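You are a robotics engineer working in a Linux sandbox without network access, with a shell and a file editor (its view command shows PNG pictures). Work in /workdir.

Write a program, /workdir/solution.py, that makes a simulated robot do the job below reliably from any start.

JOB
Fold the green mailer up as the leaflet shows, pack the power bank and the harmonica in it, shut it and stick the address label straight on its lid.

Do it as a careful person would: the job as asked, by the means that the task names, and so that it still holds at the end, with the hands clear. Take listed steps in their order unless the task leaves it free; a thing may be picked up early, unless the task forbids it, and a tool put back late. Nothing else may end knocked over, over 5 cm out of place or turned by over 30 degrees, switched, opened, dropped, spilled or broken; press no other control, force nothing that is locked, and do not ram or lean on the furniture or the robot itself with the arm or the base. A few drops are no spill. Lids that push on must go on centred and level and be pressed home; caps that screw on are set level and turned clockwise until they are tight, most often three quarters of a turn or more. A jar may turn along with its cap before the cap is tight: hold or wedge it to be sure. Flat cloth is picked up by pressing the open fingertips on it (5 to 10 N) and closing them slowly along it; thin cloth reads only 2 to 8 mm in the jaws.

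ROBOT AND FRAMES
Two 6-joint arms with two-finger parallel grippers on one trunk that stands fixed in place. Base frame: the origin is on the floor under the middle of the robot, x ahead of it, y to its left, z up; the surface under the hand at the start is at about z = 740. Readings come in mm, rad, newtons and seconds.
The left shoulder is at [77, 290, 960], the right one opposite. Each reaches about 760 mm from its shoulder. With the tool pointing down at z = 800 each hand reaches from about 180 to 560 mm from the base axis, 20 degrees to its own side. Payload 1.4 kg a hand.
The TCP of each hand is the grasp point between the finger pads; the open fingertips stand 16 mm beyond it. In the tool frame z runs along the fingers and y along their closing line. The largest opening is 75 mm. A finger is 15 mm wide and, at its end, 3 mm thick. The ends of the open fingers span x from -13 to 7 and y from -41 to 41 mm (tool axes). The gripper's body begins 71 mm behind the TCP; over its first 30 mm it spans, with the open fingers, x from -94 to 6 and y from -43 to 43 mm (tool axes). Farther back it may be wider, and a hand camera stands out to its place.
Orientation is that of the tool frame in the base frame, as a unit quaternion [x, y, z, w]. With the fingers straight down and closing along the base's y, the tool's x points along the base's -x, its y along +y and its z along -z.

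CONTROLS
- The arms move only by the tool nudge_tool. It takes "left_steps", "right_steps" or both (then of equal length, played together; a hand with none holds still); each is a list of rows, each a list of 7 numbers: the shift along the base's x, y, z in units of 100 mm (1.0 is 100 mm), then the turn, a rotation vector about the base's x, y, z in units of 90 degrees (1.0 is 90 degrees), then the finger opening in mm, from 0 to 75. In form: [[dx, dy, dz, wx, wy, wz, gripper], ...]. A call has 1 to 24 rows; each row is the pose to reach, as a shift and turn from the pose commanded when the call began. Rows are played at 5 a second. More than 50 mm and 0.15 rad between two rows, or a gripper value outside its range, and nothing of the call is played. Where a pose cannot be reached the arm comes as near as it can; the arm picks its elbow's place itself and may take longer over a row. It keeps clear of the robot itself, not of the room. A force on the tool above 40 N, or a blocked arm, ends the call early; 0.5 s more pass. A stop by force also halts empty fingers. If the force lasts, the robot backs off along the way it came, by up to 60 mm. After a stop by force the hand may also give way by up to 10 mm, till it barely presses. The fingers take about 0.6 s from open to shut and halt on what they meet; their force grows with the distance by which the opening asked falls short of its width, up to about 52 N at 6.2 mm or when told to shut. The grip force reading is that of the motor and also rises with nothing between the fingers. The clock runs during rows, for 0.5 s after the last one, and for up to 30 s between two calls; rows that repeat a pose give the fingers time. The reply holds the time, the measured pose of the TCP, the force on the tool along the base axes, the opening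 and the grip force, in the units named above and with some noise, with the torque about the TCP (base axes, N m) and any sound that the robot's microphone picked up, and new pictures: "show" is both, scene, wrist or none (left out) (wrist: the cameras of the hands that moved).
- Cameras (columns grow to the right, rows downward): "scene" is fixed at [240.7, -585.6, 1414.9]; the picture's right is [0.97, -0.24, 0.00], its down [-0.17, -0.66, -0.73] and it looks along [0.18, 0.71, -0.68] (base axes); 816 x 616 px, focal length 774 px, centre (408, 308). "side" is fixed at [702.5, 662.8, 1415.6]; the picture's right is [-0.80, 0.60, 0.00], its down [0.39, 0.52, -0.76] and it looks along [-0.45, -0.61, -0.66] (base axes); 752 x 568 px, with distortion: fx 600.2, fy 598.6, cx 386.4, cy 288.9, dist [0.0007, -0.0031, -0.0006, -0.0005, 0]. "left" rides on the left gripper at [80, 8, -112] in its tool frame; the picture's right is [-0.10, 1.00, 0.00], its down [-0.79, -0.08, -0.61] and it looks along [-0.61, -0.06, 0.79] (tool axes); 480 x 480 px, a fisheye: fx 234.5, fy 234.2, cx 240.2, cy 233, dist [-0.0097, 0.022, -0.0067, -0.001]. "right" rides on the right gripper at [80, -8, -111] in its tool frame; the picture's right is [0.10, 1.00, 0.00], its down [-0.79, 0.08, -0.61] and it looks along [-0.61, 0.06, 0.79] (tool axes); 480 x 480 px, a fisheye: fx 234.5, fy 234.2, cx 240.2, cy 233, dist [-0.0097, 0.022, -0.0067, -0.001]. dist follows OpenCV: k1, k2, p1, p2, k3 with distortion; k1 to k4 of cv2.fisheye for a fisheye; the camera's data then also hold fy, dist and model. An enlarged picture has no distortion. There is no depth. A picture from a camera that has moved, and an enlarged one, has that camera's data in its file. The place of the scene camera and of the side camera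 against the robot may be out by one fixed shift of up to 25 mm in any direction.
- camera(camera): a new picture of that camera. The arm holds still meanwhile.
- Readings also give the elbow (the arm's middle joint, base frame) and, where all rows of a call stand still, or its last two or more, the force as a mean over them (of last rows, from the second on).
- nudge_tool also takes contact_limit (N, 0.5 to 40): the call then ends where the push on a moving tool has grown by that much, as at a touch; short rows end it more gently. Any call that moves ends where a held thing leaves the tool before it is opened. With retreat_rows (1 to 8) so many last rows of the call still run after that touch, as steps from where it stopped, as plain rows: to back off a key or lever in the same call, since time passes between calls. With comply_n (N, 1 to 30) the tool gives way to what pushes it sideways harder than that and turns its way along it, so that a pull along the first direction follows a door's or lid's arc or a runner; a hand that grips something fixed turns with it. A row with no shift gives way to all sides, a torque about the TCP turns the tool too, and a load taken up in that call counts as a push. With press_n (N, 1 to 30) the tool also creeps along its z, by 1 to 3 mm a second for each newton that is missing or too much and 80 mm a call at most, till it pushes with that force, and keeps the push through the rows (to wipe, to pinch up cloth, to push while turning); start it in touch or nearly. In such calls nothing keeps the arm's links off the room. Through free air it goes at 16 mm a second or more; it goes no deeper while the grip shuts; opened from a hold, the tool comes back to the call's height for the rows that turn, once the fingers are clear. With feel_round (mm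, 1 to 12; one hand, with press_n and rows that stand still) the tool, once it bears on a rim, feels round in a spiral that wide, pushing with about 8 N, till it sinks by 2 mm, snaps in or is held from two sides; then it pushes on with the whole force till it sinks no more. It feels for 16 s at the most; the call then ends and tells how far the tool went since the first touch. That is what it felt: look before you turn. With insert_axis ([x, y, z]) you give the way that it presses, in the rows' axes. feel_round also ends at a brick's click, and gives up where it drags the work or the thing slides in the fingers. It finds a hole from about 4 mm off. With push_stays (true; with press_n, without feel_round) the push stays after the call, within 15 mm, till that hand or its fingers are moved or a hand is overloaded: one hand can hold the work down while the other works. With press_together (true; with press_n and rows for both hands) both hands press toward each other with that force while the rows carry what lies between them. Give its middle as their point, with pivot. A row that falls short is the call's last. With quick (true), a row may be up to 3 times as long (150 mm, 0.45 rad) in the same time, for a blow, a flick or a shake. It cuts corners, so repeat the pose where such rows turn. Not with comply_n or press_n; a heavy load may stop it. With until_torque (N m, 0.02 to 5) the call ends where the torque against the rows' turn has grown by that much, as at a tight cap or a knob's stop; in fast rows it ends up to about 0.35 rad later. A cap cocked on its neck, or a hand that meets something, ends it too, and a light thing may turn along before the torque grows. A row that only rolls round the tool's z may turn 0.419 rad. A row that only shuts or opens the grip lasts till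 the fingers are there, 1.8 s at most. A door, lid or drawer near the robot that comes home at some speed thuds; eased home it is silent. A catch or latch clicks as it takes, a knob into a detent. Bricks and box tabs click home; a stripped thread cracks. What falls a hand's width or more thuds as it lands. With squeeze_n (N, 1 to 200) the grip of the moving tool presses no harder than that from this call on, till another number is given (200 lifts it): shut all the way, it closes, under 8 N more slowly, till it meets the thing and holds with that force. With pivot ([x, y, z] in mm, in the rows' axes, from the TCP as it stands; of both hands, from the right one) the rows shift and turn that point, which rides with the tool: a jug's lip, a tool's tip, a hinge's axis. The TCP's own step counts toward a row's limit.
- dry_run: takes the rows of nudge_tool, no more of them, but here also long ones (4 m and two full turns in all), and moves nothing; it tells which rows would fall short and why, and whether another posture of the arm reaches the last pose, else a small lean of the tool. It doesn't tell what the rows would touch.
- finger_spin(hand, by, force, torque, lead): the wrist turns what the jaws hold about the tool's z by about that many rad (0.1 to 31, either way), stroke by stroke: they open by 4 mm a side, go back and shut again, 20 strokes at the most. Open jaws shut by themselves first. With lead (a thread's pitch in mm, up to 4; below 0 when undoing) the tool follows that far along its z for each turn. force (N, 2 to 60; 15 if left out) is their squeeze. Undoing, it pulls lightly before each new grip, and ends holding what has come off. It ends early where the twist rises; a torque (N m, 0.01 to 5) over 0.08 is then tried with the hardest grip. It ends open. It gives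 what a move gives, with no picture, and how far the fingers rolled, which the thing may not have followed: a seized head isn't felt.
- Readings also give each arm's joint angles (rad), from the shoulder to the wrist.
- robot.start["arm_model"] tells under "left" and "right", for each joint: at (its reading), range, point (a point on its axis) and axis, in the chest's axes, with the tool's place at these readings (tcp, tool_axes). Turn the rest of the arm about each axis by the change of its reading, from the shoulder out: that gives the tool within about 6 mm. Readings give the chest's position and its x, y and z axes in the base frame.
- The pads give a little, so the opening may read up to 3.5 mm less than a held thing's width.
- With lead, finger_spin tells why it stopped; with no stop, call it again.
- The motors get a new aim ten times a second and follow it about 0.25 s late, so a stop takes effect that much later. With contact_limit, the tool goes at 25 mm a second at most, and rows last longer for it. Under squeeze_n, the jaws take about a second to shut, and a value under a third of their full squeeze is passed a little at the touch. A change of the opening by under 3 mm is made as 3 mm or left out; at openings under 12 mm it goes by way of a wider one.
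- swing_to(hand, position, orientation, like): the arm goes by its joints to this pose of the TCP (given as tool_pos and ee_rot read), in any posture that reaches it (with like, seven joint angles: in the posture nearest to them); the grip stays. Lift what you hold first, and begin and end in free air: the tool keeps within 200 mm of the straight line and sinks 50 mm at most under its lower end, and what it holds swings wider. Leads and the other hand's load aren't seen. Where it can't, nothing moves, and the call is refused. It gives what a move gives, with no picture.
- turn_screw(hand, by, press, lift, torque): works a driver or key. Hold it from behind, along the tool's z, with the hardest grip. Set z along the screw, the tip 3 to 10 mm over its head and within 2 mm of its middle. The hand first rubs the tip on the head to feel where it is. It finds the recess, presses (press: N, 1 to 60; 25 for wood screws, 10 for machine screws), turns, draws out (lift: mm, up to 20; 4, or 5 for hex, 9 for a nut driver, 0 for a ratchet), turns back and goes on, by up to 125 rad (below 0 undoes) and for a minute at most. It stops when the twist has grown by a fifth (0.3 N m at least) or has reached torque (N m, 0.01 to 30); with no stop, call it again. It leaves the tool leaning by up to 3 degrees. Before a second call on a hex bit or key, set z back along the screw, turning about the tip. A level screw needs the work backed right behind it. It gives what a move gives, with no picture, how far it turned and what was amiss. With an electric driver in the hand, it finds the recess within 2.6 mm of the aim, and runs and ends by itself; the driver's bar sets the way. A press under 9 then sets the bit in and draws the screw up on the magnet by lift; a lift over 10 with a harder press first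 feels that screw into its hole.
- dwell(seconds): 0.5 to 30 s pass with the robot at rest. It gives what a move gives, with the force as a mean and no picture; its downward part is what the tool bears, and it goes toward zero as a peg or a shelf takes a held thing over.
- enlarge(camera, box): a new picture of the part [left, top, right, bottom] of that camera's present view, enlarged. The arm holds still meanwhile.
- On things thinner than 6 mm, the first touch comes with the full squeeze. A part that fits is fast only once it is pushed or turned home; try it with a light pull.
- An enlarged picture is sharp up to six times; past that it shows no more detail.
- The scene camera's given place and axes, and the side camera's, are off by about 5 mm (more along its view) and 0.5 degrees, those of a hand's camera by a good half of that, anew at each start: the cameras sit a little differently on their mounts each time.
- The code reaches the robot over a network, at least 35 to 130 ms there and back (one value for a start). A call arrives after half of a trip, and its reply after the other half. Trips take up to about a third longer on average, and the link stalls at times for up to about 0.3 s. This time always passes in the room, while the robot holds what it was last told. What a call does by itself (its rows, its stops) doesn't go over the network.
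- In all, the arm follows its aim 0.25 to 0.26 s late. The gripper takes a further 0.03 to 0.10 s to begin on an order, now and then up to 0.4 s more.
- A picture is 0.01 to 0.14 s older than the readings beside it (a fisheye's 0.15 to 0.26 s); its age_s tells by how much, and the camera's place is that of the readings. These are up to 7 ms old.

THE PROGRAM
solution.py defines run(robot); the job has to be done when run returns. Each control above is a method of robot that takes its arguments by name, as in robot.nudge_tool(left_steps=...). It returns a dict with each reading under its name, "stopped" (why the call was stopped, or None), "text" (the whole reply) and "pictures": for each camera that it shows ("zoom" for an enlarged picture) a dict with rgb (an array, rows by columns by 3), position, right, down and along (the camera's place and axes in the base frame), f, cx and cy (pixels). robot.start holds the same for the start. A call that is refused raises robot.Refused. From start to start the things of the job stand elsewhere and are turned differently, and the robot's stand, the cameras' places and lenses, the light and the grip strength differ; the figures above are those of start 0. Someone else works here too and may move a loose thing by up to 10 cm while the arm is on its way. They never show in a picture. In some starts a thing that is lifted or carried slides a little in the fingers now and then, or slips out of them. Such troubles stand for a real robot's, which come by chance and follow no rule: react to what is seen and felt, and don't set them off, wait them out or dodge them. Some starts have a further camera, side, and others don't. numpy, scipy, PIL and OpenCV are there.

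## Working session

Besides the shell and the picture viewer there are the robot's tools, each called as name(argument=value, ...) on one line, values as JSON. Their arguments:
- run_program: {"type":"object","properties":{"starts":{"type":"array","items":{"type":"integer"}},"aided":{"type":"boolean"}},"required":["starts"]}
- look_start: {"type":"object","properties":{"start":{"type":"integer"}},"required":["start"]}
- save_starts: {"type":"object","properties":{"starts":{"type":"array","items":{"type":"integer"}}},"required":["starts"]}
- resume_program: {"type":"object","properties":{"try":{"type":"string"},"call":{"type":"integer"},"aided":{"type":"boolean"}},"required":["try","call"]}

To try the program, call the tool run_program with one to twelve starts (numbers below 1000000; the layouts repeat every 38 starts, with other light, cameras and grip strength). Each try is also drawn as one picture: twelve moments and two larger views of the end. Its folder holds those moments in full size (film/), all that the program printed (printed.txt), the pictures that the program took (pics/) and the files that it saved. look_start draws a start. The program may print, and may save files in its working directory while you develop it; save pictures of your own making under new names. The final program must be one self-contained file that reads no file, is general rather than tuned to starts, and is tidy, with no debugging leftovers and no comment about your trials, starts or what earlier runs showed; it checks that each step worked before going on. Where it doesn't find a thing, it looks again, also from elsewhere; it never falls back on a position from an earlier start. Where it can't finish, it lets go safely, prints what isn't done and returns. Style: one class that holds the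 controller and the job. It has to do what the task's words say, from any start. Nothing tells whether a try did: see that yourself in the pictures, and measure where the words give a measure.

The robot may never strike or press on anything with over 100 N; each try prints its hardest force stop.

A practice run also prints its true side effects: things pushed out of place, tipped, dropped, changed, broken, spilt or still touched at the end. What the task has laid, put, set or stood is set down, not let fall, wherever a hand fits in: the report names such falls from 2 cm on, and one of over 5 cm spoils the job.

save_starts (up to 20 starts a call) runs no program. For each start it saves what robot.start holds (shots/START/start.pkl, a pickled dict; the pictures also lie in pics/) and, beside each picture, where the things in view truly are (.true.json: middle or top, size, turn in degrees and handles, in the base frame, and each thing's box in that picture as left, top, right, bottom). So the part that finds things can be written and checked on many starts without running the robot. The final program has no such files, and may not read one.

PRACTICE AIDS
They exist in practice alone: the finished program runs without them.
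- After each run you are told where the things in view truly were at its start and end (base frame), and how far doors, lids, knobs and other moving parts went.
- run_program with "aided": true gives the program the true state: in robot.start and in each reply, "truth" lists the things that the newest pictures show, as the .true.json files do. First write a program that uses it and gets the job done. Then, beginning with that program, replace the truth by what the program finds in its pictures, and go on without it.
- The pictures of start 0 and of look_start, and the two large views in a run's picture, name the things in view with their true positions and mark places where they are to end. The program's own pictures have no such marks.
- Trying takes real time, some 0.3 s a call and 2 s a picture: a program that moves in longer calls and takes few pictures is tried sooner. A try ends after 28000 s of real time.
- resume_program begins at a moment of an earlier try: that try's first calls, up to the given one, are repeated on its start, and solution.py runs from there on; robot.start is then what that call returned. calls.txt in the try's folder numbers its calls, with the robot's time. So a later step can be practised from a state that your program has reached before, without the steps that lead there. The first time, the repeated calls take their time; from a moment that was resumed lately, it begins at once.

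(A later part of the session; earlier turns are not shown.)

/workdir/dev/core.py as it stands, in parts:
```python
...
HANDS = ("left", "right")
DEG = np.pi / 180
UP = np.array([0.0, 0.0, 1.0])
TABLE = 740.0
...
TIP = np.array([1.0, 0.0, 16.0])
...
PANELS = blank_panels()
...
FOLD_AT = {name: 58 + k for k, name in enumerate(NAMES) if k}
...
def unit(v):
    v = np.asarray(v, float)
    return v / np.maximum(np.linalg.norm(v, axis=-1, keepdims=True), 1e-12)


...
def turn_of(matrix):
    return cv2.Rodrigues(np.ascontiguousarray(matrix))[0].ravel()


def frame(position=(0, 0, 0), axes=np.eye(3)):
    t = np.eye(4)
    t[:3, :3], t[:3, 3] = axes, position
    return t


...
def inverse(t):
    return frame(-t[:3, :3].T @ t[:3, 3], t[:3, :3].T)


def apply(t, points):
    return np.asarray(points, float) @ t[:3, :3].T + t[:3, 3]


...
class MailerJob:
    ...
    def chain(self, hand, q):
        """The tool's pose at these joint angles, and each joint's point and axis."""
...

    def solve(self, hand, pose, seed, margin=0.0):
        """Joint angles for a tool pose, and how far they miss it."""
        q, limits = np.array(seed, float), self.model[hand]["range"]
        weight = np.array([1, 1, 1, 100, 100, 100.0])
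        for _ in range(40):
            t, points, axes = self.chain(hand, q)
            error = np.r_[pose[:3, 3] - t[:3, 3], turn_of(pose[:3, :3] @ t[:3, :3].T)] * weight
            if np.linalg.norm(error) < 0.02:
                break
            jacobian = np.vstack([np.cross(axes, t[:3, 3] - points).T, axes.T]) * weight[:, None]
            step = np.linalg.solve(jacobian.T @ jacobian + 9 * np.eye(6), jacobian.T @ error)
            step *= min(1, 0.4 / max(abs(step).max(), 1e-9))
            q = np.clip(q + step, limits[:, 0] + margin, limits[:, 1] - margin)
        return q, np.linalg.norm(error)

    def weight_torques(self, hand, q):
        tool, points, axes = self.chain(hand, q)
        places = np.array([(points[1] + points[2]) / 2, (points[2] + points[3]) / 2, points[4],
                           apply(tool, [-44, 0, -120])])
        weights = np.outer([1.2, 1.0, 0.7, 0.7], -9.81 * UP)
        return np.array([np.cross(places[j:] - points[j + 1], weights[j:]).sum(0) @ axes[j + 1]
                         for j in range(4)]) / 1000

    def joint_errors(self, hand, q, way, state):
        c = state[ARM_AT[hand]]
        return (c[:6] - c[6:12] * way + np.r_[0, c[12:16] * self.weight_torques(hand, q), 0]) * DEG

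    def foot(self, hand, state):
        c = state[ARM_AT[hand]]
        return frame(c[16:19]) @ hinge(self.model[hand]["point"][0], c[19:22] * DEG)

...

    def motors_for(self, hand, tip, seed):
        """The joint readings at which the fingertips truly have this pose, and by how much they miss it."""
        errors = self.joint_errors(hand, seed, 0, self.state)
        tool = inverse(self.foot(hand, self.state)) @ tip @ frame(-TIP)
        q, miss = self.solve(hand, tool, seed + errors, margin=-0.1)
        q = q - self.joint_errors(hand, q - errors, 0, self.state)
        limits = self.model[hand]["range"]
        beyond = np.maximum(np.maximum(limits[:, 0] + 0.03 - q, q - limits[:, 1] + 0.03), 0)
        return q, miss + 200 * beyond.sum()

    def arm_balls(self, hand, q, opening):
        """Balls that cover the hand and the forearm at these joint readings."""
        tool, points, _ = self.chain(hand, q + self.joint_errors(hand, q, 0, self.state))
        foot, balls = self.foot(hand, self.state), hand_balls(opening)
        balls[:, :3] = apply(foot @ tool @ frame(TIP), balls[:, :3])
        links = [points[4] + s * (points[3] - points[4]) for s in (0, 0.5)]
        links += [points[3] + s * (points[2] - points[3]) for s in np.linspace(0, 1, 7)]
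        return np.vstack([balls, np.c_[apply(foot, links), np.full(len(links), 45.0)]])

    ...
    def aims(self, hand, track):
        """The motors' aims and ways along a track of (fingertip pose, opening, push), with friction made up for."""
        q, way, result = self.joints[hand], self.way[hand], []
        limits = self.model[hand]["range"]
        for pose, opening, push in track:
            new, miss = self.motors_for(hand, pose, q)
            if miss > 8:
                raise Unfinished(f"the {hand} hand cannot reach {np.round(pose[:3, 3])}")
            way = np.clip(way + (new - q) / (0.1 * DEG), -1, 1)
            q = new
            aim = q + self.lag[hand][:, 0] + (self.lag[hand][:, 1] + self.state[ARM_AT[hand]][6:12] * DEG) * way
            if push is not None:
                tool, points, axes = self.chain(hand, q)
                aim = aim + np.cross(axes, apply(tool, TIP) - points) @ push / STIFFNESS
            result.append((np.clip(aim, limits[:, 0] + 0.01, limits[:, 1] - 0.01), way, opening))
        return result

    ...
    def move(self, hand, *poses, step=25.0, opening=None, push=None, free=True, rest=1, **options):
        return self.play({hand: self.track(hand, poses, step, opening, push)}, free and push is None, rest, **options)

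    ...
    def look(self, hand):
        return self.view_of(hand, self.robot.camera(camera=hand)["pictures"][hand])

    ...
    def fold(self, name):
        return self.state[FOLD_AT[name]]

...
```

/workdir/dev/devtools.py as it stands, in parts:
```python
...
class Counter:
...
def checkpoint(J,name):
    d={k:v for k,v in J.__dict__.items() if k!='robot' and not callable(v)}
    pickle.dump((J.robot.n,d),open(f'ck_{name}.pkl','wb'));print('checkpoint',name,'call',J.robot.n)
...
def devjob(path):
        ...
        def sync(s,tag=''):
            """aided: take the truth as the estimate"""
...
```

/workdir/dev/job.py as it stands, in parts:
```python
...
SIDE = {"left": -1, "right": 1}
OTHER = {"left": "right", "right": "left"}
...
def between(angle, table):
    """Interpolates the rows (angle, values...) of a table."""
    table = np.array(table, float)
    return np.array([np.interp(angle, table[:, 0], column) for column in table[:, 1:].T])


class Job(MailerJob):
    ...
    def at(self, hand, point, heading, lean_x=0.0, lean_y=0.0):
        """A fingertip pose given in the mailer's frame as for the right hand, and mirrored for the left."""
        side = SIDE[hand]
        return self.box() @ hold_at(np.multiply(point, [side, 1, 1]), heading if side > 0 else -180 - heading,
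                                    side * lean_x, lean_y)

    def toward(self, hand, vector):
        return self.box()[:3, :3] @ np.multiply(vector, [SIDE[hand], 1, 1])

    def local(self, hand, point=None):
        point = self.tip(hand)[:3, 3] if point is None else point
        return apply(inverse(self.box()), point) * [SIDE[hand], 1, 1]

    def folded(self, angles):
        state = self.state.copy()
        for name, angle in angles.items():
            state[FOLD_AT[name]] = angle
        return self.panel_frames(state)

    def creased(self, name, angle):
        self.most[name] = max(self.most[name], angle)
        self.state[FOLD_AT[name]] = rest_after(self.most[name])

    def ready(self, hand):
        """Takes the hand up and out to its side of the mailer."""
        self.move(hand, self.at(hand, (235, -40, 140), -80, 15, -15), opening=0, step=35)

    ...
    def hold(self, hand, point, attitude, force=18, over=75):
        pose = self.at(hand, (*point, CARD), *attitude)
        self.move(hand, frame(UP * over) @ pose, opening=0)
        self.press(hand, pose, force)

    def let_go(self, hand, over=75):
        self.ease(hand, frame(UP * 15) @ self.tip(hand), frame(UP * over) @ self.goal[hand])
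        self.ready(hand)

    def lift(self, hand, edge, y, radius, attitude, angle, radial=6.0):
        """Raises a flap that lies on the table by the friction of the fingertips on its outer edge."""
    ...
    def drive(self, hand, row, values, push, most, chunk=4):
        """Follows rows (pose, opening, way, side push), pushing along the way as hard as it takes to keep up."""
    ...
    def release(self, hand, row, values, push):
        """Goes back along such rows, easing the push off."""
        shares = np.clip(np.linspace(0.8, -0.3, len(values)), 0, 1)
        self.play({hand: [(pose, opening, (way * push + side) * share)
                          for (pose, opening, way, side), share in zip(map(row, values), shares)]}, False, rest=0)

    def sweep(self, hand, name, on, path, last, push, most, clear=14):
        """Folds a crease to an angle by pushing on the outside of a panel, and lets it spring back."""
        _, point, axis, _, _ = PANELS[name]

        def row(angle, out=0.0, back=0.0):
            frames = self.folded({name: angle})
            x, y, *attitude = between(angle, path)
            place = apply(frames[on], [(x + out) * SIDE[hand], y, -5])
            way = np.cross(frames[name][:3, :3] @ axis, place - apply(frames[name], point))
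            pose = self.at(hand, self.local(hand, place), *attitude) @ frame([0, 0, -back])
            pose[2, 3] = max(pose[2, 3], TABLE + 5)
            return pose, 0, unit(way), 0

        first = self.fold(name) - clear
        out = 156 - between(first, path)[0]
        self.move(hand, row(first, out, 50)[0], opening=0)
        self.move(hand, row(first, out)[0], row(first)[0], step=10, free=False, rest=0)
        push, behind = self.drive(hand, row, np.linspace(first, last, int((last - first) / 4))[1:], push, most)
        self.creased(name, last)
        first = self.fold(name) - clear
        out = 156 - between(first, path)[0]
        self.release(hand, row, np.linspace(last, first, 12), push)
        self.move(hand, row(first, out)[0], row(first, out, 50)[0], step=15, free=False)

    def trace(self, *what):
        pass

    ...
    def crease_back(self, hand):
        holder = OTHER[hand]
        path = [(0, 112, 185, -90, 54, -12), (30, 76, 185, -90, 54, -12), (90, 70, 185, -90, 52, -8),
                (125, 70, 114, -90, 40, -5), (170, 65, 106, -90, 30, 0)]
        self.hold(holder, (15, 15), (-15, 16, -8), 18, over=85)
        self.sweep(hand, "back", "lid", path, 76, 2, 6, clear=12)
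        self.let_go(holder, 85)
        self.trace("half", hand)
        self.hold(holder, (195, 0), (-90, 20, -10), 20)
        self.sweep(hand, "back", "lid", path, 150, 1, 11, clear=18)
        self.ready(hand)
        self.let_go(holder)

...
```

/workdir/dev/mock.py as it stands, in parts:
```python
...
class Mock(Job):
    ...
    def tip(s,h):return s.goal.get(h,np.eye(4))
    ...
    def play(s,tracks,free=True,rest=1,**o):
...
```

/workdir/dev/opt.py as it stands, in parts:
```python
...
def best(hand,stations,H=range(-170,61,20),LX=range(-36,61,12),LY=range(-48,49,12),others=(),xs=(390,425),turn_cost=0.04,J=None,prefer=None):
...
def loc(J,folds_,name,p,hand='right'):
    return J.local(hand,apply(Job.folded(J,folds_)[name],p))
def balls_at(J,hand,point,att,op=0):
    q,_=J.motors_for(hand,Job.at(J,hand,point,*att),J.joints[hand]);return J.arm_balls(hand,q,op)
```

```bash
cd /workdir; python3 - <<'E'
s=open('dev/job.py').read()
a=s.index('    def sweep(');b=s.index('    def trace(')
s=s[:a]+'''    def sweep(self, hand, name, on, path, last, push, most, clear, enter=None, leave=None):
        """Folds a crease to an angle by pushing on the outside of a panel, and lets it spring back."""
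        _, point, axis, _, _ = PANELS[name]

        def row(angle, beside=None, back=0.0):
            frames = self.folded({name: angle})
            x, y, off, *attitude = between(angle, path)
            place = apply(frames[on], [(beside or x) * SIDE[hand], y, -off])
            way = np.cross(frames[name][:3, :3] @ axis, place - apply(frames[name], point))
            pose = self.at(hand, self.local(hand, place), *attitude) @ frame([0, 0, -back])
            pose[2, 3] = max(pose[2, 3], TABLE + 5)
            return pose, 0, unit(way), 0

        first = self.fold(name) - clear
        self.move(hand, row(first, enter, 60)[0], opening=0)
        self.move(hand, row(first, enter)[0], row(first)[0], step=10, free=False, rest=0)
        push, behind = self.drive(hand, row, np.linspace(first, last, int((last - first) / 4))[1:], push, most)
        self.creased(name, last)
        first = self.fold(name) - clear
        self.release(hand, row, np.linspace(last, first, 12), push)
        self.move(hand, row(first, leave)[0], row(first, leave, 60)[0], step=15, free=False)

'''+s[b:]
s=s.replace("""        path = [(0, 112, 185, -90, 54, -12), (30, 76, 185, -90, 54, -12), (90, 70, 185, -90, 52, -8),
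                (125, 70, 114, -90, 40, -5), (170, 65, 106, -90, 30, 0)]""","""        path = [(0, 112, 185, 5, -90, 54, -12), (30, 76, 185, 5, -90, 54, -12), (90, 70, 185, 5, -90, 52, -8),
                (125, 70, 114, 5, -90, 40, -5), (170, 65, 106, 5, -90, 30, 0)]""")
s=s.replace("76, 2, 6, clear=12)","76, 2, 6, 12, 156, 156)").replace("150, 1, 11, clear=18)","150, 1, 11, 18, 156, 156)")
s+='''
    def crease_ears(self, hand):
        back = [(-20, 140, 71, 9, -90, 55, 3), (40, 140, 71, 7, -90, 50, 5), (70, 140, 71, 5, -105, 48, 0), (100, 140, 71, 5, -110, 48, -24),
                (125, 140, 71, 6, -110, 34, -42), (150, 140, 71, 6, -110, 14, -46), (168, 140, 71, 6, -110, 2, -46)]
        front = [(-20, 140, -71, 5, -150, -18, -34), (10, 140, -71, 5, -150, -10, -40), (40, 140, -71, 5, -150, 12, -36),
                 (70, 140, -71, 5, -150, 33, -24), (100, 140, -71, 5, -150, 36, -12), (130, 140, -71, 5, -158, 36, 0), (168, 140, -71, 5, -155, 34, 14)]
        self.hold(OTHER[hand], (112, 0), (-90, 24, -20), 20, over=85)
        self.sweep(hand, f"{hand} back ear", f"{hand} back ear", back, 163, 0.5, 2.5, 14, 175)
        self.trace("back ear", hand)
        self.move(hand, self.at(hand, (170, -70, 90), -130, 15, -25))
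        self.sweep(hand, f"{hand} front ear", f"{hand} front ear", front, 163, 0.5, 2.5, 16)
        self.trace("front ear", hand)
        self.ready(hand)
        self.let_go(OTHER[hand], 85)

    def raise_side(self, hand):
        """Raises an outer side wall against the ears."""
        name = f"{hand} outer"
        path = [(0, 205, 0, 5, -90, 56, -8), (25, 190, 0, 5, -90, 56, -8), (60, 160, 0, 5, -90, 50, -8), (90, 152, 0, 5, -90, 32, -12)]
        angle = self.lift(hand, 226.1, 0, 123, [(0, -90, -3, -10), (60, -90, 10, -10)], 30, radial=5.5)
        self.creased(name, angle)
        self.trace("lifted", hand)
        self.sweep(hand, name, name, path, 92, 1, 4, 8, 245)

    def roll_side(self, hand):
        """Rolls a side over the ears with one finger while the other backs the outer wall, and pinches it home."""
        names = [f"{hand} {part}" for part in ("outer", "top", "inner")]

        def row(total, back=0.0):
            frames = self.folded({name: np.clip(total - 90 * k, -90 * (k == 0), 90) for k, name in enumerate(names)})
            off, *attitude = between(total, [(40, 6, -90, 45, -10), (90, 5, -90, 22, -15), (150, 3, -90, 0, -22), (180, 1.5, -90, 0, -24)])
            x, y, z = self.local(hand, apply(frames[names[2]], [212 * SIDE[hand], -6, -off]))
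            opening = np.clip(np.interp(total, [185, 205], [113, 105]) - x, 0, 64)
            pose = self.at(hand, (x, y, z), *attitude)
            pose = pose @ frame([0, opening / 2 * np.sign(pose[:3, 1] @ self.toward(hand, [1, 0, 0])), -back])
            way = frames[names[2]][:3, 2] if total < 180 else -UP
            return pose, opening, way, self.toward(hand, [np.interp(total, [170, 200], [0, -1.5]), 0, 0])

        first = self.fold(names[0]) - 12
        self.move(hand, row(first, 50)[0], opening=64)
        self.move(hand, row(first)[0], step=10, rest=0)
        push, behind = self.drive(hand, row, np.arange(first + 4, 262, 4), 0.5, 5)
        self.trace("rolled", hand)
        pose = row(270)[0]
        self.play({hand: [(pose, opening, -UP) for opening in (12, 6, 0, 0, 0)]}, False)
        self.trace("pinched", hand, self.reply[f"{hand}_opening"], self.reply["text"].count("click"))
        self.move(hand, pose, opening=30, rest=2, free=False)
        self.move(hand, pose @ frame([0, 0, -70]), step=12)
        for name in names:
            self.state[FOLD_AT[name]] = 90

    def sides(self, hand):
        self.hold(OTHER[hand], (55, -8), (-90, 20, -24), 20, over=95)
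        self.raise_side(hand)
        self.trace("raised", hand)
        self.roll_side(hand)
        self.ready(hand)
        self.let_go(OTHER[hand], 95)
'''
open('dev/job.py','w').write(s)
E
cat > dev/m1.py <<'E'
from mock import *
for x in(390,):
    print(x);J=Mock(x);J.reply=dict(J.reply,text='');J.creased('back',148);J.creased('front',148);J.creased('right wing',55);J.crease_ears('right');J.crease_ears('left');J.seen={};J.sides('right')
E
cd dev; python3 m1.py; cd ..
```

```text
390
  crease_ears:268/hold:73 offset 5 ('l',[112,0,3])
  crease_ears:269/sweep:156 r:right back ear -1 ([2,4,-28],[137,79,11])
  crease_ears:269/sweep:157 r:right wing 4 ([-69,36,-81],[89,22,20])
  crease_ears:269/sweep:157 r:right wing 0 ([-85,36,-81],[84,24,19])
  crease_ears:272/sweep:155 r:platform -8 [121,-110,58]
  crease_ears:272/sweep:155 J6 5 ('r',[121,-110,58])
  crease_ears:272/sweep:156 r:right front ear -2 ([-21,4,-28],[137,-76,11])
  crease_ears:268/hold:73 r:right wing -6 ([-85,12,-81],[112,0,11])
  crease_ears:269/sweep:156 l:left back ear -1 ([2,-4,-28],[137,79,11])
  crease_ears:272/sweep:155 l:platform -8 [121,-110,58]
  crease_ears:272/sweep:156 l:left front ear -2 ([-21,-4,-28],[137,-76,11])
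  sides:314/hold:73 l:left front ear 1 ([-6,12,-62],[55,-8,11])
  sides:314/hold:73 offset -12 ('l',[55,-8,3])
  sides:314/hold:73 l:left front ear -4 ([-4,24,-81],[55,-8,3])
  sides:315/raise_side:284 r:right inner -3 ([2,4,-28],[204,0,5])
  sides:315/raise_side:284 r:right inner -8 ([-30,8,-45],[162,0,45])
  sides:315/raise_side:284 r:right wing -10 ([-85,36,-81],[110,0,51])
  sides:317/roll_side:303 r:right front ear 4 ([2,-24,-28],[85,-6,28])
  sides:317/roll_side:303 r:right back ear 4 ([-27,-13,-28],[96,-6,17])
  sides:317/roll_side:306 r:right front ear -2 ([2,4,-28],[100,-6,16])
  sides:317/roll_side:306 r:right back ear 0 ([-27,4,-28],[100,-6,16])
```

```bash
cd /workdir; python3 - <<'E'
s=open('dev/job.py').read()
s=s.replace("(112, 0), (-90, 24, -20), 20","(112, -5), (-90, 26, -28), 18").replace("(55, -8), (-90, 20, -24), 20","(48, -8), (-90, 12, -24), 18")
s=s.replace("(60, 160, 0, 5, -90, 50, -8), (90, 152, 0, 5, -90, 32, -12)","(60, 160, 0, 5, -90, 52, -12), (90, 152, 0, 5, -90, 40, -25)")
open('dev/job.py','w').write(s)
E
cd dev; python3 m1.py | grep -v crease_ears; cd ..
cat > solution.py <<'E'
import sys
sys.path.insert(0,'/workdir/dev')
from job import *
from devtools import *
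def run(robot):
    J=devjob('/workdir/runs/037_start29/ck_c.pkl')(robot)
    J.state[FOLD_AT['back']]=79;J.state[FOLD_AT['left back ear']]=-2.4;J.state[FOLD_AT['right back ear']]=-4
    J.crease_ears('right');J.look('right');J.sync('ears');checkpoint(J,'d')
    J.crease_ears('left');J.look('left');J.sync('ears');checkpoint(J,'e')
E
```

```text
390
  sides:314/hold:73 l:left front ear -1 ([-4,36,-81],[48,-8,3])
  sides:315/raise_side:284 r:right inner -3 ([2,4,-28],[204,0,5])
  sides:315/raise_side:284 r:right inner -8 ([-30,8,-45],[162,0,45])
  sides:317/roll_side:303 r:right front ear 4 ([2,-24,-28],[85,-6,28])
  sides:317/roll_side:303 r:right back ear 4 ([-27,-13,-28],[96,-6,17])
  sides:317/roll_side:306 r:right front ear -2 ([2,4,-28],[100,-6,16])
  sides:317/roll_side:306 r:right back ear 0 ([-27,4,-28],[100,-6,16])
```

resume_program(try="runs/037_start29", call=151, aided=true)

```text
start 29: the program crashed; ended at 388 s after 62 calls; force stops 0; side effects: parcel right side is still touched; picture: runs/038_start29/film.png
truly, at the start (base frame, mm): green mailer middle [404.0, -6.0, 741.0], turned -78.0 degrees; power bank middle [446.0, 327.0, 749.0], turned -57.0 degrees; green mailer inside top [408.0, -6.0, 743.0], turned -78.0 degrees; harmonica middle [325.0, 286.0, 749.0], turned -133.0 degrees; address label middle [359.0, -351.0, 815.0], turned -85.0 degrees; green mailer right front ear middle [345.0, -148.0, 741.0], turned to -0.0 degrees (shut 90.0, open 0.0); green mailer left inner wall middle [364.0, 186.0, 741.0], turned to 0.0 degrees (shut 90.0, open 0.0); green mailer left wall top middle [370.0, 155.0, 741.0], turned to 0.0 degrees (shut 90.0, open 0.0); green mailer front wall middle [318.0, -24.0, 741.0],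 turned to 0.0 degrees (shut 90.0, open 0.0); green mailer left outer wall middle [377.0, 123.0, 741.0], turned to -0.0 degrees (shut 90.0, open 0.0); green mailer right outer wall middle [431.0, -136.0, 741.0], turned to -0.0 degrees (shut 90.0, open 0.0); green mailer right wall top middle [438.0, -168.0, 741.0], turned to 0.0 degrees (shut 90.0, open 0.0); green mailer left back ear middle [463.0, 135.0, 741.0], turned to 0.0 degrees (shut 90.0, open 0.0); green mailer right inner wall middle [445.0, -199.0, 741.0], turned to 0.0 degrees (shut 90.0, open 0.0); green mailer left front ear middle [293.0, 99.0, 741.0], turned to -0.0 degrees (shut 90.0, open 0.0); green mailer right back ear middle [515.0, -112.0, 741.0], turned to 0.0 degrees (shut 90.0, open 0.0)
truly, at the end (base frame, mm): green mailer middle [394.0, -6.0, 742.0], turned -86.0 degrees; power bank middle [446.0, 327.0, 749.0], turned -57.0 degrees; green mailer inside top [398.0, -6.0, 743.0], turned -86.0 degrees; harmonica middle [325.0, 286.0, 749.0], turned -133.0 degrees; address label middle [359.0, -351.0, 815.0], turned -85.0 degrees; green mailer right outer wall middle [403.0, -138.0, 741.0], turned to -0.0 degrees (shut 90.0, open 0.0); green mailer right front ear middle [359.0, -110.0, 776.0], turned to 86.2 degrees (shut 90.0, open 0.0); green mailer right wall top middle [405.0, -170.0, 742.0], turned to 0.3 degrees (shut 90.0, open 0.0); green mailer right back ear middle [454.0, -109.0, 778.0], turned to 73.3 degrees (shut 90.0, open 0.0); green mailer right inner wall middle [407.0, -202.0, 742.0], turned to 0.0 degrees (shut 90.0, open 0.0); green mailer left front ear middle [316.0, 115.0, 767.0], turned to -4.2 degrees (shut 90.0, open 0.0); green mailer left wall top middle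 [382.0, 159.0, 742.0], turned to -0.0 degrees (shut 90.0, open 0.0); green mailer front wall middle [326.0, -11.0, 769.0], turned to 72.8 degrees (shut 90.0, open 0.0); green mailer left inner wall middle [380.0, 190.0, 742.0], turned to 0.2 degrees (shut 90.0, open 0.0); green mailer left outer wall middle [384.0, 126.0, 742.0], turned to 0.2 degrees (shut 90.0, open 0.0); green mailer back wall middle [468.0, -1.0, 766.0], turned to 57.7 degrees (shut 90.0, open 0.0)
truly, parts that move: green mailer right front ear turns from 90 (shut) to 0 (open) degrees: -0 at the start, -17.6 to 162.8 on the way, 86.2 at the end; green mailer left inner wall turns from 90 (shut) to 0 (open) degrees: 0 at the start, 0 to 4.1 on the way, 0.2 at the end; green mailer left wall top turns from 90 (shut) to 0 (open) degrees: 0 at the start, -0.3 to 4.7 on the way, -0 at the end; green mailer front wall turns from 90 (shut) to 0 (open) degrees: 0 at the start, 0 to 142.8 on the way, 72.8 at the end; green mailer left outer wall turns from 90 (shut) to 0 (open) degrees: -0 at the start, -7.1 to 3.8 on the way, 0.2 at the end; green mailer right outer wall turns from 90 (shut) to 0 (open) degrees: -0 at the start, -0 to 5.6 on the way, -0 at the end; green mailer right wall top turns from 90 (shut) to 0 (open) degrees: 0 at the start, 0 to 0.4 on the way, 0.3 at the end; green mailer left back ear turns from 90 (shut) to 0 (open) degrees: 0 at the start, -18.6 to 148.7 on the way, 84.7 at the end
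] {Lfrontear:-4,Rfrontear:86,Rbackear:73,front:73,back:58,box:(1,2,1,0)}
ears #189 [391.0, -8.0, 742.0] -86.0 0 {'Lfront ear': -4.2, 'Rfront ear': 86.3, 'Rback ear': 73.4, 'back': 58.0, 'front': 73.2}
checkpoint d call 189
   6.2 -0.5 0.5 {Lbackear:9,Rfrontear:86,back:63,box:(-2,1,0,0)};   26.9 4.6 0.4 {Lbackear:18,back:65,box:(-2,1,0,1)};   47.5 1.1 1.2 {Lbackear:46,Router:1,Lfrontear:-4,box:(-2,1,1,1)};   64.0 -0.8 1.4 {Router:3,Lbackear:61,box:(-2,1,1,3)};   80.5 -1.1 1.3 {Router:4,Lbackear:74,box:(-2,1,1,4)};   97.0 3.2 1.1 {Router:3,Lbackear:83,back:62,box:(-2,1,1,3)};   113.5 -0.4 1.7 {Router:4,Lbackear:106,back:60,box:(-2,1,1,4)};   130.0 -2.3 1.6 {Router:6,Lbackear:127,back:59,front:72,box:(-2,1,1,6)};   146.5 -0.6 1.2 {Router:4,Lbackear:142,back:52,front:73,box:(-2,1,1,4)};   163.0 2.7 1.1 {Router:1,Lbackear:149,back:45,box:(-2,1,0,1)};   163.0 2.9 1.6 {Lbackear:148,box:(-2,2,0,1)};   163.0 2.6 2.1 {Lbackear:149};   163.0 2.2 2.5 {};#212 back ear err [ 0.4  0.1 -0.9] {Rfrontear:86,Rbackear:73,Lbackear:85,Lfrontear:-4,back:58,front:73,box:(-2,3,0,0)}
Traceback (most recent call last):
  File "solution.py", line 9, in run
    J.crease_ears('left');J.look('left');J.sync('ears');checkpoint(J,'e')
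    ~~~~~~~~~~~~~^^^^^^^^
  File "/workdir/dev/job.py", line 272, in crease_ears
    self.sweep(hand, f"{hand} front ear", f"{hand} front ear", front, 163, 0.5, 2.5, 16)
    ~~~~~~~~~~^^^^^^^^^^^^^^^^^^^^^^^^^^^^^^^^^^^^^^^^^^^^^^^^^^^^^^^^^^^^^^^^^^^^^^^^^^
  File "/workdir/dev/job.py", line 155, in sweep
    self.move(hand, row(first, enter, 60)[0], opening=0)
    ~~~~~~~~~^^^^^^^^^^^^^^^^^^^^^^^^^^^^^^^^^^^^^^^^^^^
  File "/workdir/dev/core.py", line 366, in move
    return self.play({hand: self.track(hand, poses, step, opening, push)}, free and push is None, rest, **options)
           ~~~~~~~~~^^^^^^^^^^^^^^^^^^^^^^^^^^^^^^^^^^^^^^^^^^^^^^^^^^^^^^^^^^^^^^^^^^^^^^^^^^^^^^^^^^^^^^^^^^^^^^
  File "/workdir/dev/core.py", line 311, in play
    planned = {hand: self.aims(hand, tracks[hand]) for hand in hands}
                     ~~~~~~~~~^^^^^^^^^^^^^^^^^^^^
  File "/workdir/dev/core.py", line 298, in aims
    raise Unfinished(f"the {hand} hand cannot reach {np.round(pose[:3, 3])}")
core.Unfinished: the left hand cannot reach [271.0 103.0 795.0]
```

```bash
cd /workdir
cd dev; cat > o1.py <<'E'
from opt import *
import sys
J=Mock(400)
base={'front':80,'back':76,'right wing':25,'left wing':25}
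w=sys.argv[1];sy=1 if w=='back' else -1;name=f'right {w} ear'
if w=='front':base['right back ear']=86
st=[]
for a in(-20,10,40,70,100,125,150,168):
    f={**base,name:a};st.append((a,loc(J,f,name,[140,sy*75,-8 if a<30 and sy>0 else -6]),f,0,None,[name]))
o=balls_at(J,'left',(50,5,3),(-90,18,-26))
print(w);best('right',st,J=J,H=range(-130,31,20),xs=(400,425),others=[o])
E
(python3 o1.py back > /tmp/a.txt & python3 o1.py front > /tmp/b.txt; wait); cat /tmp/a.txt /tmp/b.txt
```

```text
back
   -20 [135, 83, 12] [-90, 36, 12] -9.1 J
   10 [141, 64, 17] [-90, 48, 12] 8.6 right back ear
   40 [134, 42, 22] [-90, 60, 0] 13.2 right back ear
   70 [119, 28, 26] [-90, 48, -24] 14 right back ear
   100 [99, 23, 27] [-70, 36, -36] 14 right back ear
   125 [82, 28, 26] [-50, 36, -36] 13.6 right back ear
   150 [68, 38, 23] [-30, 36, -36] 14 right back ear
   168 [62, 49, 21] [-30, 36, -36] 14 right front ear
front
   -20 [136, -81, 14] [10, 0, -36] 12.0 right front ear
   10 [140, -61, 18] [30, 12, -36] 13.5 right front ear
   40 [134, -41, 21] [30, 36, -24] 14.0 right front ear
   70 [119, -27, 24] [30, 48, -24] 12.1 right front ear
   100 [99, -22, 24] [-30, 48, -12] 11.1 right front ear
   125 [82, -26, 24] [-30, 48, 0] 14 right back ear
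   150 [68, -37, 22] [-10, 36, 12] 14.0 right back ear
   168 [62, -48, 20] [-10, 36, 12] 11.0 right front ear
```

```bash
cd /workdir; python3 - <<'E'
s=open('dev/job.py').read()
a=s.index('    def crease_ears(');b=s.index('    def raise_side(')
s=s[:a]+'''    def crease_ears(self, hand):
        back = [(-20, 140, 75, 9, -90, 55, 3), (10, 140, 75, 8, -90, 52, 6), (40, 140, 75, 7, -90, 56, 0), (70, 140, 75, 5, -88, 48, -22),
                (100, 140, 75, 5, -70, 38, -34), (125, 140, 74, 5, -50, 36, -36), (150, 140, 73, 5, -32, 34, -36), (168, 140, 73, 5, -30, 32, -36)]
        front = [(-20, 140, -75, 5, 5, 2, -34), (10, 140, -75, 5, 10, 12, -34), (40, 140, -75, 6, 15, 36, -24), (70, 140, -75, 7, 5, 50, -18),
                 (100, 140, -75, 7, -25, 50, -10), (125, 140, -74, 6, -25, 48, 0), (150, 140, -73, 5, -12, 36, 12), (168, 140, -73, 5, -10, 34, 14)]
        self.hold(OTHER[hand], (50, 5), (-90, 18, -26), 18, over=95)
        self.sweep(hand, f"{hand} back ear", f"{hand} back ear", back, 165, 0.5, 2.5, 14, 175)
        self.trace("back ear", hand)
        self.move(hand, self.at(hand, (170, -70, 90), -20, 25, -20))
        self.sweep(hand, f"{hand} front ear", f"{hand} front ear", front, 165, 0.5, 2.5, 16)
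        self.trace("front ear", hand)
        self.ready(hand)
        self.let_go(OTHER[hand], 95)

'''+s[b:]
open('dev/job.py','w').write(s)
E
cat > dev/m1.py <<'E'
from mock import *
for x in(390,425):
    print(x);J=Mock(x);J.reply=dict(J.reply,text='');J.creased('back',148);J.creased('front',148);J.creased('right wing',55);J.crease_ears('right');J.crease_ears('left')
E
cd dev; python3 m1.py; cd ..
cat > solution.py <<'E'
import sys
sys.path.insert(0,'/workdir/dev')
from job import *
from devtools import *
def run(robot):
    J=devjob('/workdir/runs/037_start29/ck_c.pkl')(robot)
    J.state[FOLD_AT['back']]=79;J.state[FOLD_AT['left back ear']]=-2.4;J.state[FOLD_AT['right back ear']]=-4
    J.crease_ears('right');J.look('right');J.sync('ears');checkpoint(J,'d')
    J.crease_ears('left');J.look('left');J.sync('ears');checkpoint(J,'e')
E
```

```text
390
  crease_ears:268/hold:73 offset -5 ('l',[50,5,3])
  crease_ears:269/sweep:156 r:right back ear -1 ([2,4,-28],[137,79,15])
  crease_ears:269/sweep:157 r:right wing -2 ([-85,36,-81],[111,23,23])
  crease_ears:269/sweep:157 r:right wing -6 ([-85,-36,-81],[87,23,23])
  crease_ears:272/sweep:155 r:platform 0 [140,-111,65]
  crease_ears:272/sweep:156 r:platform -3 [139,-99,48]
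  crease_ears:272/sweep:157 r:right front ear 5 ([-27,-4,-28],[137,-44,20])
  crease_ears:268/hold:73 r:right front ear 0 ([-4,-24,-81],[50,5,3])
  crease_ears:269/sweep:156 l:left back ear -1 ([2,-4,-28],[137,79,15])
  crease_ears:272/sweep:155 l:platform 0 [140,-111,65]
  crease_ears:272/sweep:156 l:platform -3 [139,-99,48]
  crease_ears:272/sweep:157 l:left front ear 5 ([-27,4,-28],[137,-44,20])
  crease_ears:272/sweep:157 l:left wing 4 ([-70,30,-182],[68,-36,19])
425
  crease_ears:268/hold:73 offset -10 ('l',[50,5,3])
  crease_ears:269/sweep:155 reach -5 ('r',[219,91,48])
  crease_ears:269/sweep:155 J4 0 ('r',[219,91,48])
  crease_ears:269/sweep:156 r:right back ear -1 ([2,4,-28],[137,79,15])
  crease_ears:269/sweep:157 r:right wing -2 ([-85,36,-81],[111,23,23])
  crease_ears:269/sweep:157 r:right wing -6 ([-85,-36,-81],[87,23,23])
  crease_ears:272/sweep:157 r:right front ear 5 ([-27,-4,-28],[137,-44,20])
  crease_ears:272/sweep:157 r:lid 5 ([-68,-32,-182],[64,-43,18])
  crease_ears:268/hold:73 r:right front ear 0 ([-4,-24,-81],[50,5,3])
  crease_ears:269/sweep:156 l:left back ear -1 ([2,-4,-28],[137,79,15])
  crease_ears:272/sweep:157 l:left front ear 5 ([-27,4,-28],[137,-44,20])
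  crease_ears:272/sweep:157 l:left wing 3 ([-69,31,-182],[68,-36,19])
  crease_ears:272/sweep:157 l:lid 5 ([-68,32,-182],[64,-43,18])
```

resume_program(try="runs/037_start29", call=151, aided=true)

```text
start 29: the program crashed; ended at 289 s after 3 calls; force stops 0; side effects: parcel is still touched; picture: runs/039_start29/film.png
truly, at the start (base frame, mm): green mailer middle [404.0, -6.0, 741.0], turned -78.0 degrees; power bank middle [446.0, 327.0, 749.0], turned -57.0 degrees; green mailer inside top [408.0, -6.0, 743.0], turned -78.0 degrees; harmonica middle [325.0, 286.0, 749.0], turned -133.0 degrees; address label middle [359.0, -351.0, 815.0], turned -85.0 degrees; green mailer right front ear middle [345.0, -148.0, 741.0], turned to -0.0 degrees (shut 90.0, open 0.0); green mailer left inner wall middle [364.0, 186.0, 741.0], turned to 0.0 degrees (shut 90.0, open 0.0); green mailer left wall top middle [370.0, 155.0, 741.0], turned to 0.0 degrees (shut 90.0, open 0.0); green mailer front wall middle [318.0, -24.0, 741.0], turned to 0.0 degrees (shut 90.0, open 0.0); green mailer left outer wall middle [377.0, 123.0, 741.0], turned to -0.0 degrees (shut 90.0, open 0.0); green mailer right outer wall middle [431.0, -136.0, 741.0], turned to -0.0 degrees (shut 90.0, open 0.0); green mailer right wall top middle [438.0, -168.0, 741.0], turned to 0.0 degrees (shut 90.0, open 0.0); green mailer left back ear middle [463.0, 135.0, 741.0], turned to 0.0 degrees (shut 90.0, open 0.0); green mailer right inner wall middle [445.0, -199.0, 741.0], turned to 0.0 degrees (shut 90.0, open 0.0); green mailer left front ear middle [293.0, 99.0, 741.0], turned to -0.0 degrees (shut 90.0, open 0.0); green mailer right back ear middle [515.0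, -112.0, 741.0], turned to 0.0 degrees (shut 90.0, open 0.0)
truly, at the end (base frame, mm): green mailer middle [389.0, -7.0, 741.0], turned -87.0 degrees; power bank middle [446.0, 327.0, 749.0], turned -57.0 degrees; green mailer inside top [393.0, -7.0, 743.0], turned -87.0 degrees; harmonica middle [325.0, 286.0, 749.0], turned -133.0 degrees; address label middle [359.0, -351.0, 815.0], turned -85.0 degrees; green mailer left outer wall middle [381.0, 125.0, 742.0], turned to 0.0 degrees (shut 90.0, open 0.0); green mailer front wall middle [325.0, -11.0, 770.0], turned to 80.3 degrees (shut 90.0, open 0.0); green mailer back wall middle [453.0, -3.0, 770.0], turned to 80.6 degrees (shut 90.0, open 0.0); green mailer left front ear middle [316.0, 115.0, 768.0], turned to -4.2 degrees (shut 90.0, open 0.0); green mailer left back ear middle [446.0, 122.0, 769.0], turned to -2.4 degrees (shut 90.0, open 0.0); green mailer left wall top middle [380.0, 157.0, 742.0], turned to -0.3 degrees (shut 90.0, open 0.0); green mailer lid middle [466.0, -3.0, 856.0], turned to 1.4 degrees (shut 90.0, open 0.0); green mailer left lid wing middle [459.0, 110.0, 857.0], turned to 0.2 degrees (shut 90.0, open 0.0); green mailer left inner wall middle [378.0, 189.0, 742.0], turned to 0.3 degrees (shut 90.0, open 0.0); label feeder middle [400.0, -347.0, 777.0], turned -85.0 degrees; green mailer right inner wall middle [401.0, -204.0, 742.0], turned to 0.0 degrees (shut 90.0, open 0.0)
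truly, parts that move: green mailer right front ear turns from 90 (shut) to 0 (open) degrees: -0 at the start, -4.2 to -0 on the way, -4.2 at the end; green mailer left inner wall turns from 90 (shut) to 0 (open) degrees: 0 at the start, 0 to 0.3 on the way, 0.3 at the end; green mailer left wall top turns from 90 (shut) to 0 (open) degrees: 0 at the start, -0.3 to 0 on the way, -0.3 at the end; green mailer front wall turns from 90 (shut) to 0 (open) degrees: 0 at the start, 0 to 80.3 on the way, 80.3 at the end; green mailer left outer wall turns from 90 (shut) to 0 (open) degrees: -0 at the start, -0 to -0 on the way, 0 at the end; green mailer right outer wall turns from 90 (shut) to 0 (open) degrees: -0 at the start, -0 to -0 on the way, 0 at the end; green mailer right wall top turns from 90 (shut) to 0 (open) degrees: 0 at the start, 0 to 0.4 on the way, 0.4 at the end; green mailer left back ear turns from 90 (shut) to 0 (open) degrees: 0 at the start, -2.4 to 0 on the way, -2.4 at the end
Traceback (most recent call last):
  File "solution.py", line 8, in run
    J.crease_ears('right');J.look('right');J.sync('ears');checkpoint(J,'d')
    ~~~~~~~~~~~~~^^^^^^^^^
  File "/workdir/dev/job.py", line 269, in crease_ears
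    self.sweep(hand, f"{hand} back ear", f"{hand} back ear", back, 165, 0.5, 2.5, 14, 175)
    ~~~~~~~~~~^^^^^^^^^^^^^^^^^^^^^^^^^^^^^^^^^^^^^^^^^^^^^^^^^^^^^^^^^^^^^^^^^^^^^^^^^^^^
  File "/workdir/dev/job.py", line 155, in sweep
    self.move(hand, row(first, enter, 60)[0], opening=0)
    ~~~~~~~~~^^^^^^^^^^^^^^^^^^^^^^^^^^^^^^^^^^^^^^^^^^^
  File "/workdir/dev/core.py", line 366, in move
    return self.play({hand: self.track(hand, poses, step, opening, push)}, free and push is None, rest, **options)
           ~~~~~~~~~^^^^^^^^^^^^^^^^^^^^^^^^^^^^^^^^^^^^^^^^^^^^^^^^^^^^^^^^^^^^^^^^^^^^^^^^^^^^^^^^^^^^^^^^^^^^^^
  File "/workdir/dev/core.py", line 311, in play
    planned = {hand: self.aims(hand, tracks[hand]) for hand in hands}
                     ~~~~~~~~~^^^^^^^^^^^^^^^^^^^^
  File "/workdir/dev/core.py", line 298, in aims
    raise Unfinished(f"the {hand} hand cannot reach {np.round(pose[:3, 3])}")
core.Unfinished: the right hand cannot reach [ 497.0 -219.0  786.0]
```

```bash
cd /workdir; python3 - <<'E'
s=open('dev/core.py').read()
a=s.index('    def solve(');b=s.index('    def weight_torques(')
s=s[:a]+'''    def solve(self, hand, tip, seed, limits):
        """Joint angles within limits for a fingertip pose, its place before its lean, and how far they miss it."""
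        q = np.clip(seed, *limits.T)
        weight = np.array([1, 1, 1, 35, 35, 35.0])
        for _ in range(50):
            t, points, axes = self.chain(hand, q)
            place = apply(t, TIP)
            error = np.r_[tip[:3, 3] - place, turn_of(tip[:3, :3] @ t[:3, :3].T)] * weight
            jacobian = np.vstack([np.cross(axes, place - points).T, axes.T]) * weight[:, None]
            for _ in range(2):
                step = np.linalg.solve(jacobian.T @ jacobian + 9 * np.eye(6), jacobian.T @ error)
                stuck = ((q <= limits[:, 0]) & (step < 0)) | ((q >= limits[:, 1]) & (step > 0))
                if not stuck.any():
                    break
                jacobian[:, stuck] = 0
            if abs(step).max() < 1e-4:
                break
            q = np.clip(q + step * min(1, 0.3 / abs(step).max()), *limits.T)
        return q, np.linalg.norm(error)

'''+s[b:]
a=s.index('    def motors_for(');b=s.index('    def arm_balls(')
s=s[:a]+'''    def motors_for(self, hand, tip, seed):
        """The joint readings at which the fingertips truly have this pose, and by how much they miss it."""
        errors = self.joint_errors(hand, seed, 0, self.state)
        limits = self.model[hand]["range"] + errors[:, None] + [0.05, -0.05]
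        q, miss = self.solve(hand, inverse(self.foot(hand, self.state)) @ tip, seed + errors, limits)
        return q - self.joint_errors(hand, q - errors, 0, self.state), miss

'''+s[b:]
s=s.replace("if miss > 8:","if miss > 10:")
open('dev/core.py','w').write(s)
s=open('dev/job.py').read()
s=s.replace("""        self.move(hand, row(first, enter, 60)[0], opening=0)
""","""        self.move(hand, frame(UP * 70) @ row(first, enter, 10)[0], opening=0)
""")
s=s.replace("(-20, 140, 75, 9, -90, 55, 3), (10, 140, 75, 8, -90, 52, 6)","(-20, 140, 75, 9, -90, 52, -2), (10, 140, 75, 8, -90, 52, 2)")
s=s.replace("(70, 140, 75, 5, -88, 48, -22),","(70, 140, 75, 5, -88, 50, -28),").replace("(100, 140, 75, 5, -70, 38, -34), (125, 140, 74, 5, -50, 36, -36)","(100, 140, 75, 5, -70, 38, -40), (125, 140, 74, 5, -50, 34, -41)")
open('dev/job.py','w').write(s)
E
cd dev; python3 - <<'E'
from mock import *
J=Mock(400)
for h in HANDS:print(np.round(J.model[h]['range']/DEG).tolist(),np.round(J.joints[h]/DEG))
E
python3 m1.py | grep -v ' l:'
```

```text
[[-148.0, 173.0], [-88.0, 118.0], [2.0, 175.0], [-88.0, 88.0], [2.0, 178.0], [-118.0, 118.0]] [  5.0   5.0 120.0  39.0  76.0  -3.0]
[[-148.0, 173.0], [-88.0, 118.0], [2.0, 175.0], [-88.0, 88.0], [2.0, 178.0], [-118.0, 118.0]] [  5.0   5.0 120.0  39.0  76.0  -3.0]
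390
  crease_ears:268/hold:73 offset -5 ('l',[50,5,3])
  crease_ears:269/sweep:156 r:right back ear -3 ([2,4,-28],[137,79,15])
  crease_ears:272/sweep:156 r:platform 3 [137,-77,15]
  crease_ears:272/sweep:157 r:right front ear 5 ([-27,-4,-28],[137,-44,20])
  crease_ears:272/sweep:157 r:right wing -6 ([-70,-30,-182],[68,-36,19])
  crease_ears:268/hold:73 r:right front ear 0 ([-4,-24,-81],[50,5,3])
425
  crease_ears:268/hold:73 offset -10 ('l',[50,5,3])
  crease_ears:269/sweep:156 r:right back ear -3 ([2,4,-28],[137,79,15])
  crease_ears:272/sweep:157 r:right front ear 5 ([-27,-4,-28],[137,-44,20])
  crease_ears:272/sweep:157 r:right wing -7 ([-69,-31,-182],[68,-36,19])
  crease_ears:272/sweep:157 r:lid 5 ([-68,-32,-182],[64,-43,18])
  crease_ears:268/hold:73 r:right front ear 0 ([-4,-24,-81],[50,5,3])
```

resume_program(try="runs/037_start29", call=151, aided=true)

```text
start 29: the program ran to its end; ended at 431 s after 80 calls; force stops 4, the hardest at 48 N; side effects: none; picture: runs/040_start29/film.png
truly, at the start (base frame, mm): green mailer middle [404.0, -6.0, 741.0], turned -78.0 degrees; power bank middle [446.0, 327.0, 749.0], turned -57.0 degrees; green mailer inside top [408.0, -6.0, 743.0], turned -78.0 degrees; harmonica middle [325.0, 286.0, 749.0], turned -133.0 degrees; address label middle [359.0, -351.0, 815.0], turned -85.0 degrees; green mailer right front ear middle [345.0, -148.0, 741.0], turned to -0.0 degrees (shut 90.0, open 0.0); green mailer left inner wall middle [364.0, 186.0, 741.0], turned to 0.0 degrees (shut 90.0, open 0.0); green mailer left wall top middle [370.0, 155.0, 741.0], turned to 0.0 degrees (shut 90.0, open 0.0); green mailer front wall middle [318.0, -24.0, 741.0], turned to 0.0 degrees (shut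 90.0, open 0.0); green mailer left outer wall middle [377.0, 123.0, 741.0], turned to -0.0 degrees (shut 90.0, open 0.0); green mailer right outer wall middle [431.0, -136.0, 741.0], turned to -0.0 degrees (shut 90.0, open 0.0); green mailer right wall top middle [438.0, -168.0, 741.0], turned to 0.0 degrees (shut 90.0, open 0.0); green mailer left back ear middle [463.0, 135.0, 741.0], turned to 0.0 degrees (shut 90.0, open 0.0); green mailer right inner wall middle [445.0, -199.0, 741.0], turned to 0.0 degrees (shut 90.0, open 0.0); green mailer left front ear middle [293.0, 99.0, 741.0], turned to -0.0 degrees (shut 90.0, open 0.0); green mailer right back ear middle [515.0, -112.0, 741.0], turned to 0.0 degrees (shut 90.0, open 0.0)
truly, at the end (base frame, mm): green mailer middle [451.0, -20.0, 741.0], turned -77.0 degrees; power bank middle [446.0, 327.0, 749.0], turned -57.0 degrees; green mailer inside top [454.0, -19.0, 743.0], turned -77.0 degrees; harmonica middle [325.0, 286.0, 749.0], turned -133.0 degrees; address label middle [350.0, -379.0, 815.0], turned -71.0 degrees; green mailer right front ear middle [424.0, -154.0, 770.0], turned to 17.1 degrees (shut 90.0, open 0.0); green mailer right inner wall middle [495.0, -212.0, 743.0], turned to 0.0 degrees (shut 90.0, open 0.0); green mailer right wall top middle [488.0, -181.0, 742.0], turned to 0.3 degrees (shut 90.0, open 0.0); green mailer left lid wing middle [508.0, 97.0, 857.0], turned to 66.5 degrees (shut 90.0, open 0.0); green mailer right lid wing middle [568.0, -108.0, 853.0], turned to 17.7 degrees (shut 90.0, open 0.0); green mailer right outer wall middle [481.0, -149.0, 742.0], turned to 0.7 degrees (shut 90.0, open 0.0); green mailer right back ear middle [517.0, -110.0, 777.0], turned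 to 84.3 degrees (shut 90.0, open 0.0); label feeder middle [389.0, -366.0, 777.0], turned -71.0 degrees; green mailer left front ear middle [358.0, 88.0, 768.0], turned to -4.2 degrees (shut 90.0, open 0.0); green mailer left inner wall middle [406.0, 172.0, 742.0], turned to 0.3 degrees (shut 90.0, open 0.0); green mailer left wall top middle [413.0, 141.0, 742.0], turned to -0.3 degrees (shut 90.0, open 0.0)
truly, parts that move: green mailer right front ear turns from 90 (shut) to 0 (open) degrees: -0 at the start, -4.2 to 38.3 on the way, 17.1 at the end; green mailer left inner wall turns from 90 (shut) to 0 (open) degrees: 0 at the start, 0 to 0.3 on the way, 0.3 at the end; green mailer left wall top turns from 90 (shut) to 0 (open) degrees: 0 at the start, -0.3 to 0 on the way, -0.3 at the end; green mailer front wall turns from 90 (shut) to 0 (open) degrees: 0 at the start, 0 to 80.6 on the way, 80.3 at the end; green mailer left outer wall turns from 90 (shut) to 0 (open) degrees: -0 at the start, -0 to -0 on the way, 0 at the end; green mailer right outer wall turns from 90 (shut) to 0 (open) degrees: -0 at the start, -0 to 3.7 on the way, 0.7 at the end; green mailer right wall top turns from 90 (shut) to 0 (open) degrees: 0 at the start, 0 to 0.4 on the way, 0.3 at the end; green mailer left back ear turns from 90 (shut) to 0 (open) degrees: 0 at the start, -2.4 to 0 on the way, -2.3 at the end
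limit at 48 N (the readings are from after the stop); the commanded pose is now the me']
   66.2 18.2 2.5 {Rfrontear:24,box:(-1,6,3,0)};NOTE 331.4 ['stopped in row 4 (right hand): the force on the tool passed its limit at 40 N (the readings are from after the stop); the commanded pose is now the me']
   82.7 29.1 2.5 {Rfrontear:19,box:(-1,10,5,0)};NOTE 332.9 ['stopped in row 5 (right hand): the force on the tool passed its limit at 44 N (the readings are from after the stop); the commanded pose is now the me']
   99.2 37.5 2.5 {Rfrontear:18,box:(-2,23,11,0)};   115.6 41.7 2.5 {Rfrontear:17,back:71,box:(-4,36,17,0)};   132.1 -7.9 2.5 {front:81,box:(-8,39,17,0)};   148.5 -9.4 1.1 {};   165.0 -4.0 0.0 {};#185 front ear err [-32.1 -24.3  10.7] {front:81,Lfrontear:-4,Rfrontear:17,back:71,Lbackear:-2,box:(-8,39,17,0)}
ears #189 [427.0, 3.0, 741.0] -70.0 0 {'Rfront ear': 17.2, 'tuck': -1.2, 'Lback ear': -2.4, 'lid': 0.6, 'Lfront ear': -4.2, 'back': 71.4, 'front': 80.9}
checkpoint d call 189
   0.1 42.5 0.5 {back:77,tuck:-1,Rwing:25};   16.6 15.3 2.5 {back:81,Rwing:24};   33.1 -14.0 2.5 {Lwing:5,back:86,Rwing:18};   49.6 -19.3 0.0 {Lwing:12,lid:2,back:87,Rwing:11};   66.1 -23.2 0.0 {Lwing:46,lid:6,back:86,Rwing:10};   82.5 -30.3 0.0 {Lwing:89,tuck:-2,Rwing:9};   99.0 -43.6 0.0 {Lwing:102,front:80,back:87,lid:5,Rwing:10,box:(10,5,-1,0)};   115.5 -59.1 0.0 {Lwing:113,lid:4,Rwing:9,box:(15,8,-4,0)};   132.0 -74.2 0.0 {Lwing:122,back:86,lid:5,box:(20,13,-7,1)};   148.5 -87.9 0.0 {Lwing:114,Router:3,back:85,lid:7,tuck:-4,Rwing:18,box:(25,19,-10,3)};   165.0 -84.7 0.0 {Lwing:113,Router:4,lid:6,tuck:-5,box:(28,23,-12,4)};#210 back ear err [-78.5  52.5  71.8] {Lwing:73,Rbackear:84,front:80,back:88,Rfrontear:17,Lbackear:-2,lid:2,Rwing:18,Lfrontear:-4,box:(29,14,-7,0)}
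   0.4 -51.7 0.5 {Lfrontear:-4,back:81,Lwing:64,lid:1,box:(29,14,-7,0)};   16.8 -73.2 0.0 {};   33.3 -92.5 0.0 {};   49.8 -93.6 0.0 {};   66.2 -98.3 0.0 {};   82.7 -97.6 0.0 {};   99.2 -74.9 0.0 {};   115.6 -59.4 0.0 {Lwing:79,back:76};   132.1 -26.7 0.0 {Lwing:102,back:72};   148.5 8.3 0.0 {Lwing:128,back:69};   165.0 21.3 1.5 {Lwing:67};   165.0 16.0 2.5 {Lwing:66};#227 front ear err [-82.2  51.4  70.1] {Rbackear:84,front:80,Rfrontear:17,back:69,Lwing:66,Lfrontear:-4,Lbackear:-2,lid:1,box:(29,14,-7,0)}
ears #231 [451.0, -20.0, 741.0] -77.0 0 {'Rfront ear': 17.1, 'Lwing': 66.5, 'Rwing': 17.7, 'Router': 0.7, 'Rback ear': 84.3, 'Lfront ear': -4.2, 'back': 69.0, 'front': 80.6, 'lid': 0.7}
checkpoint e call 231
```

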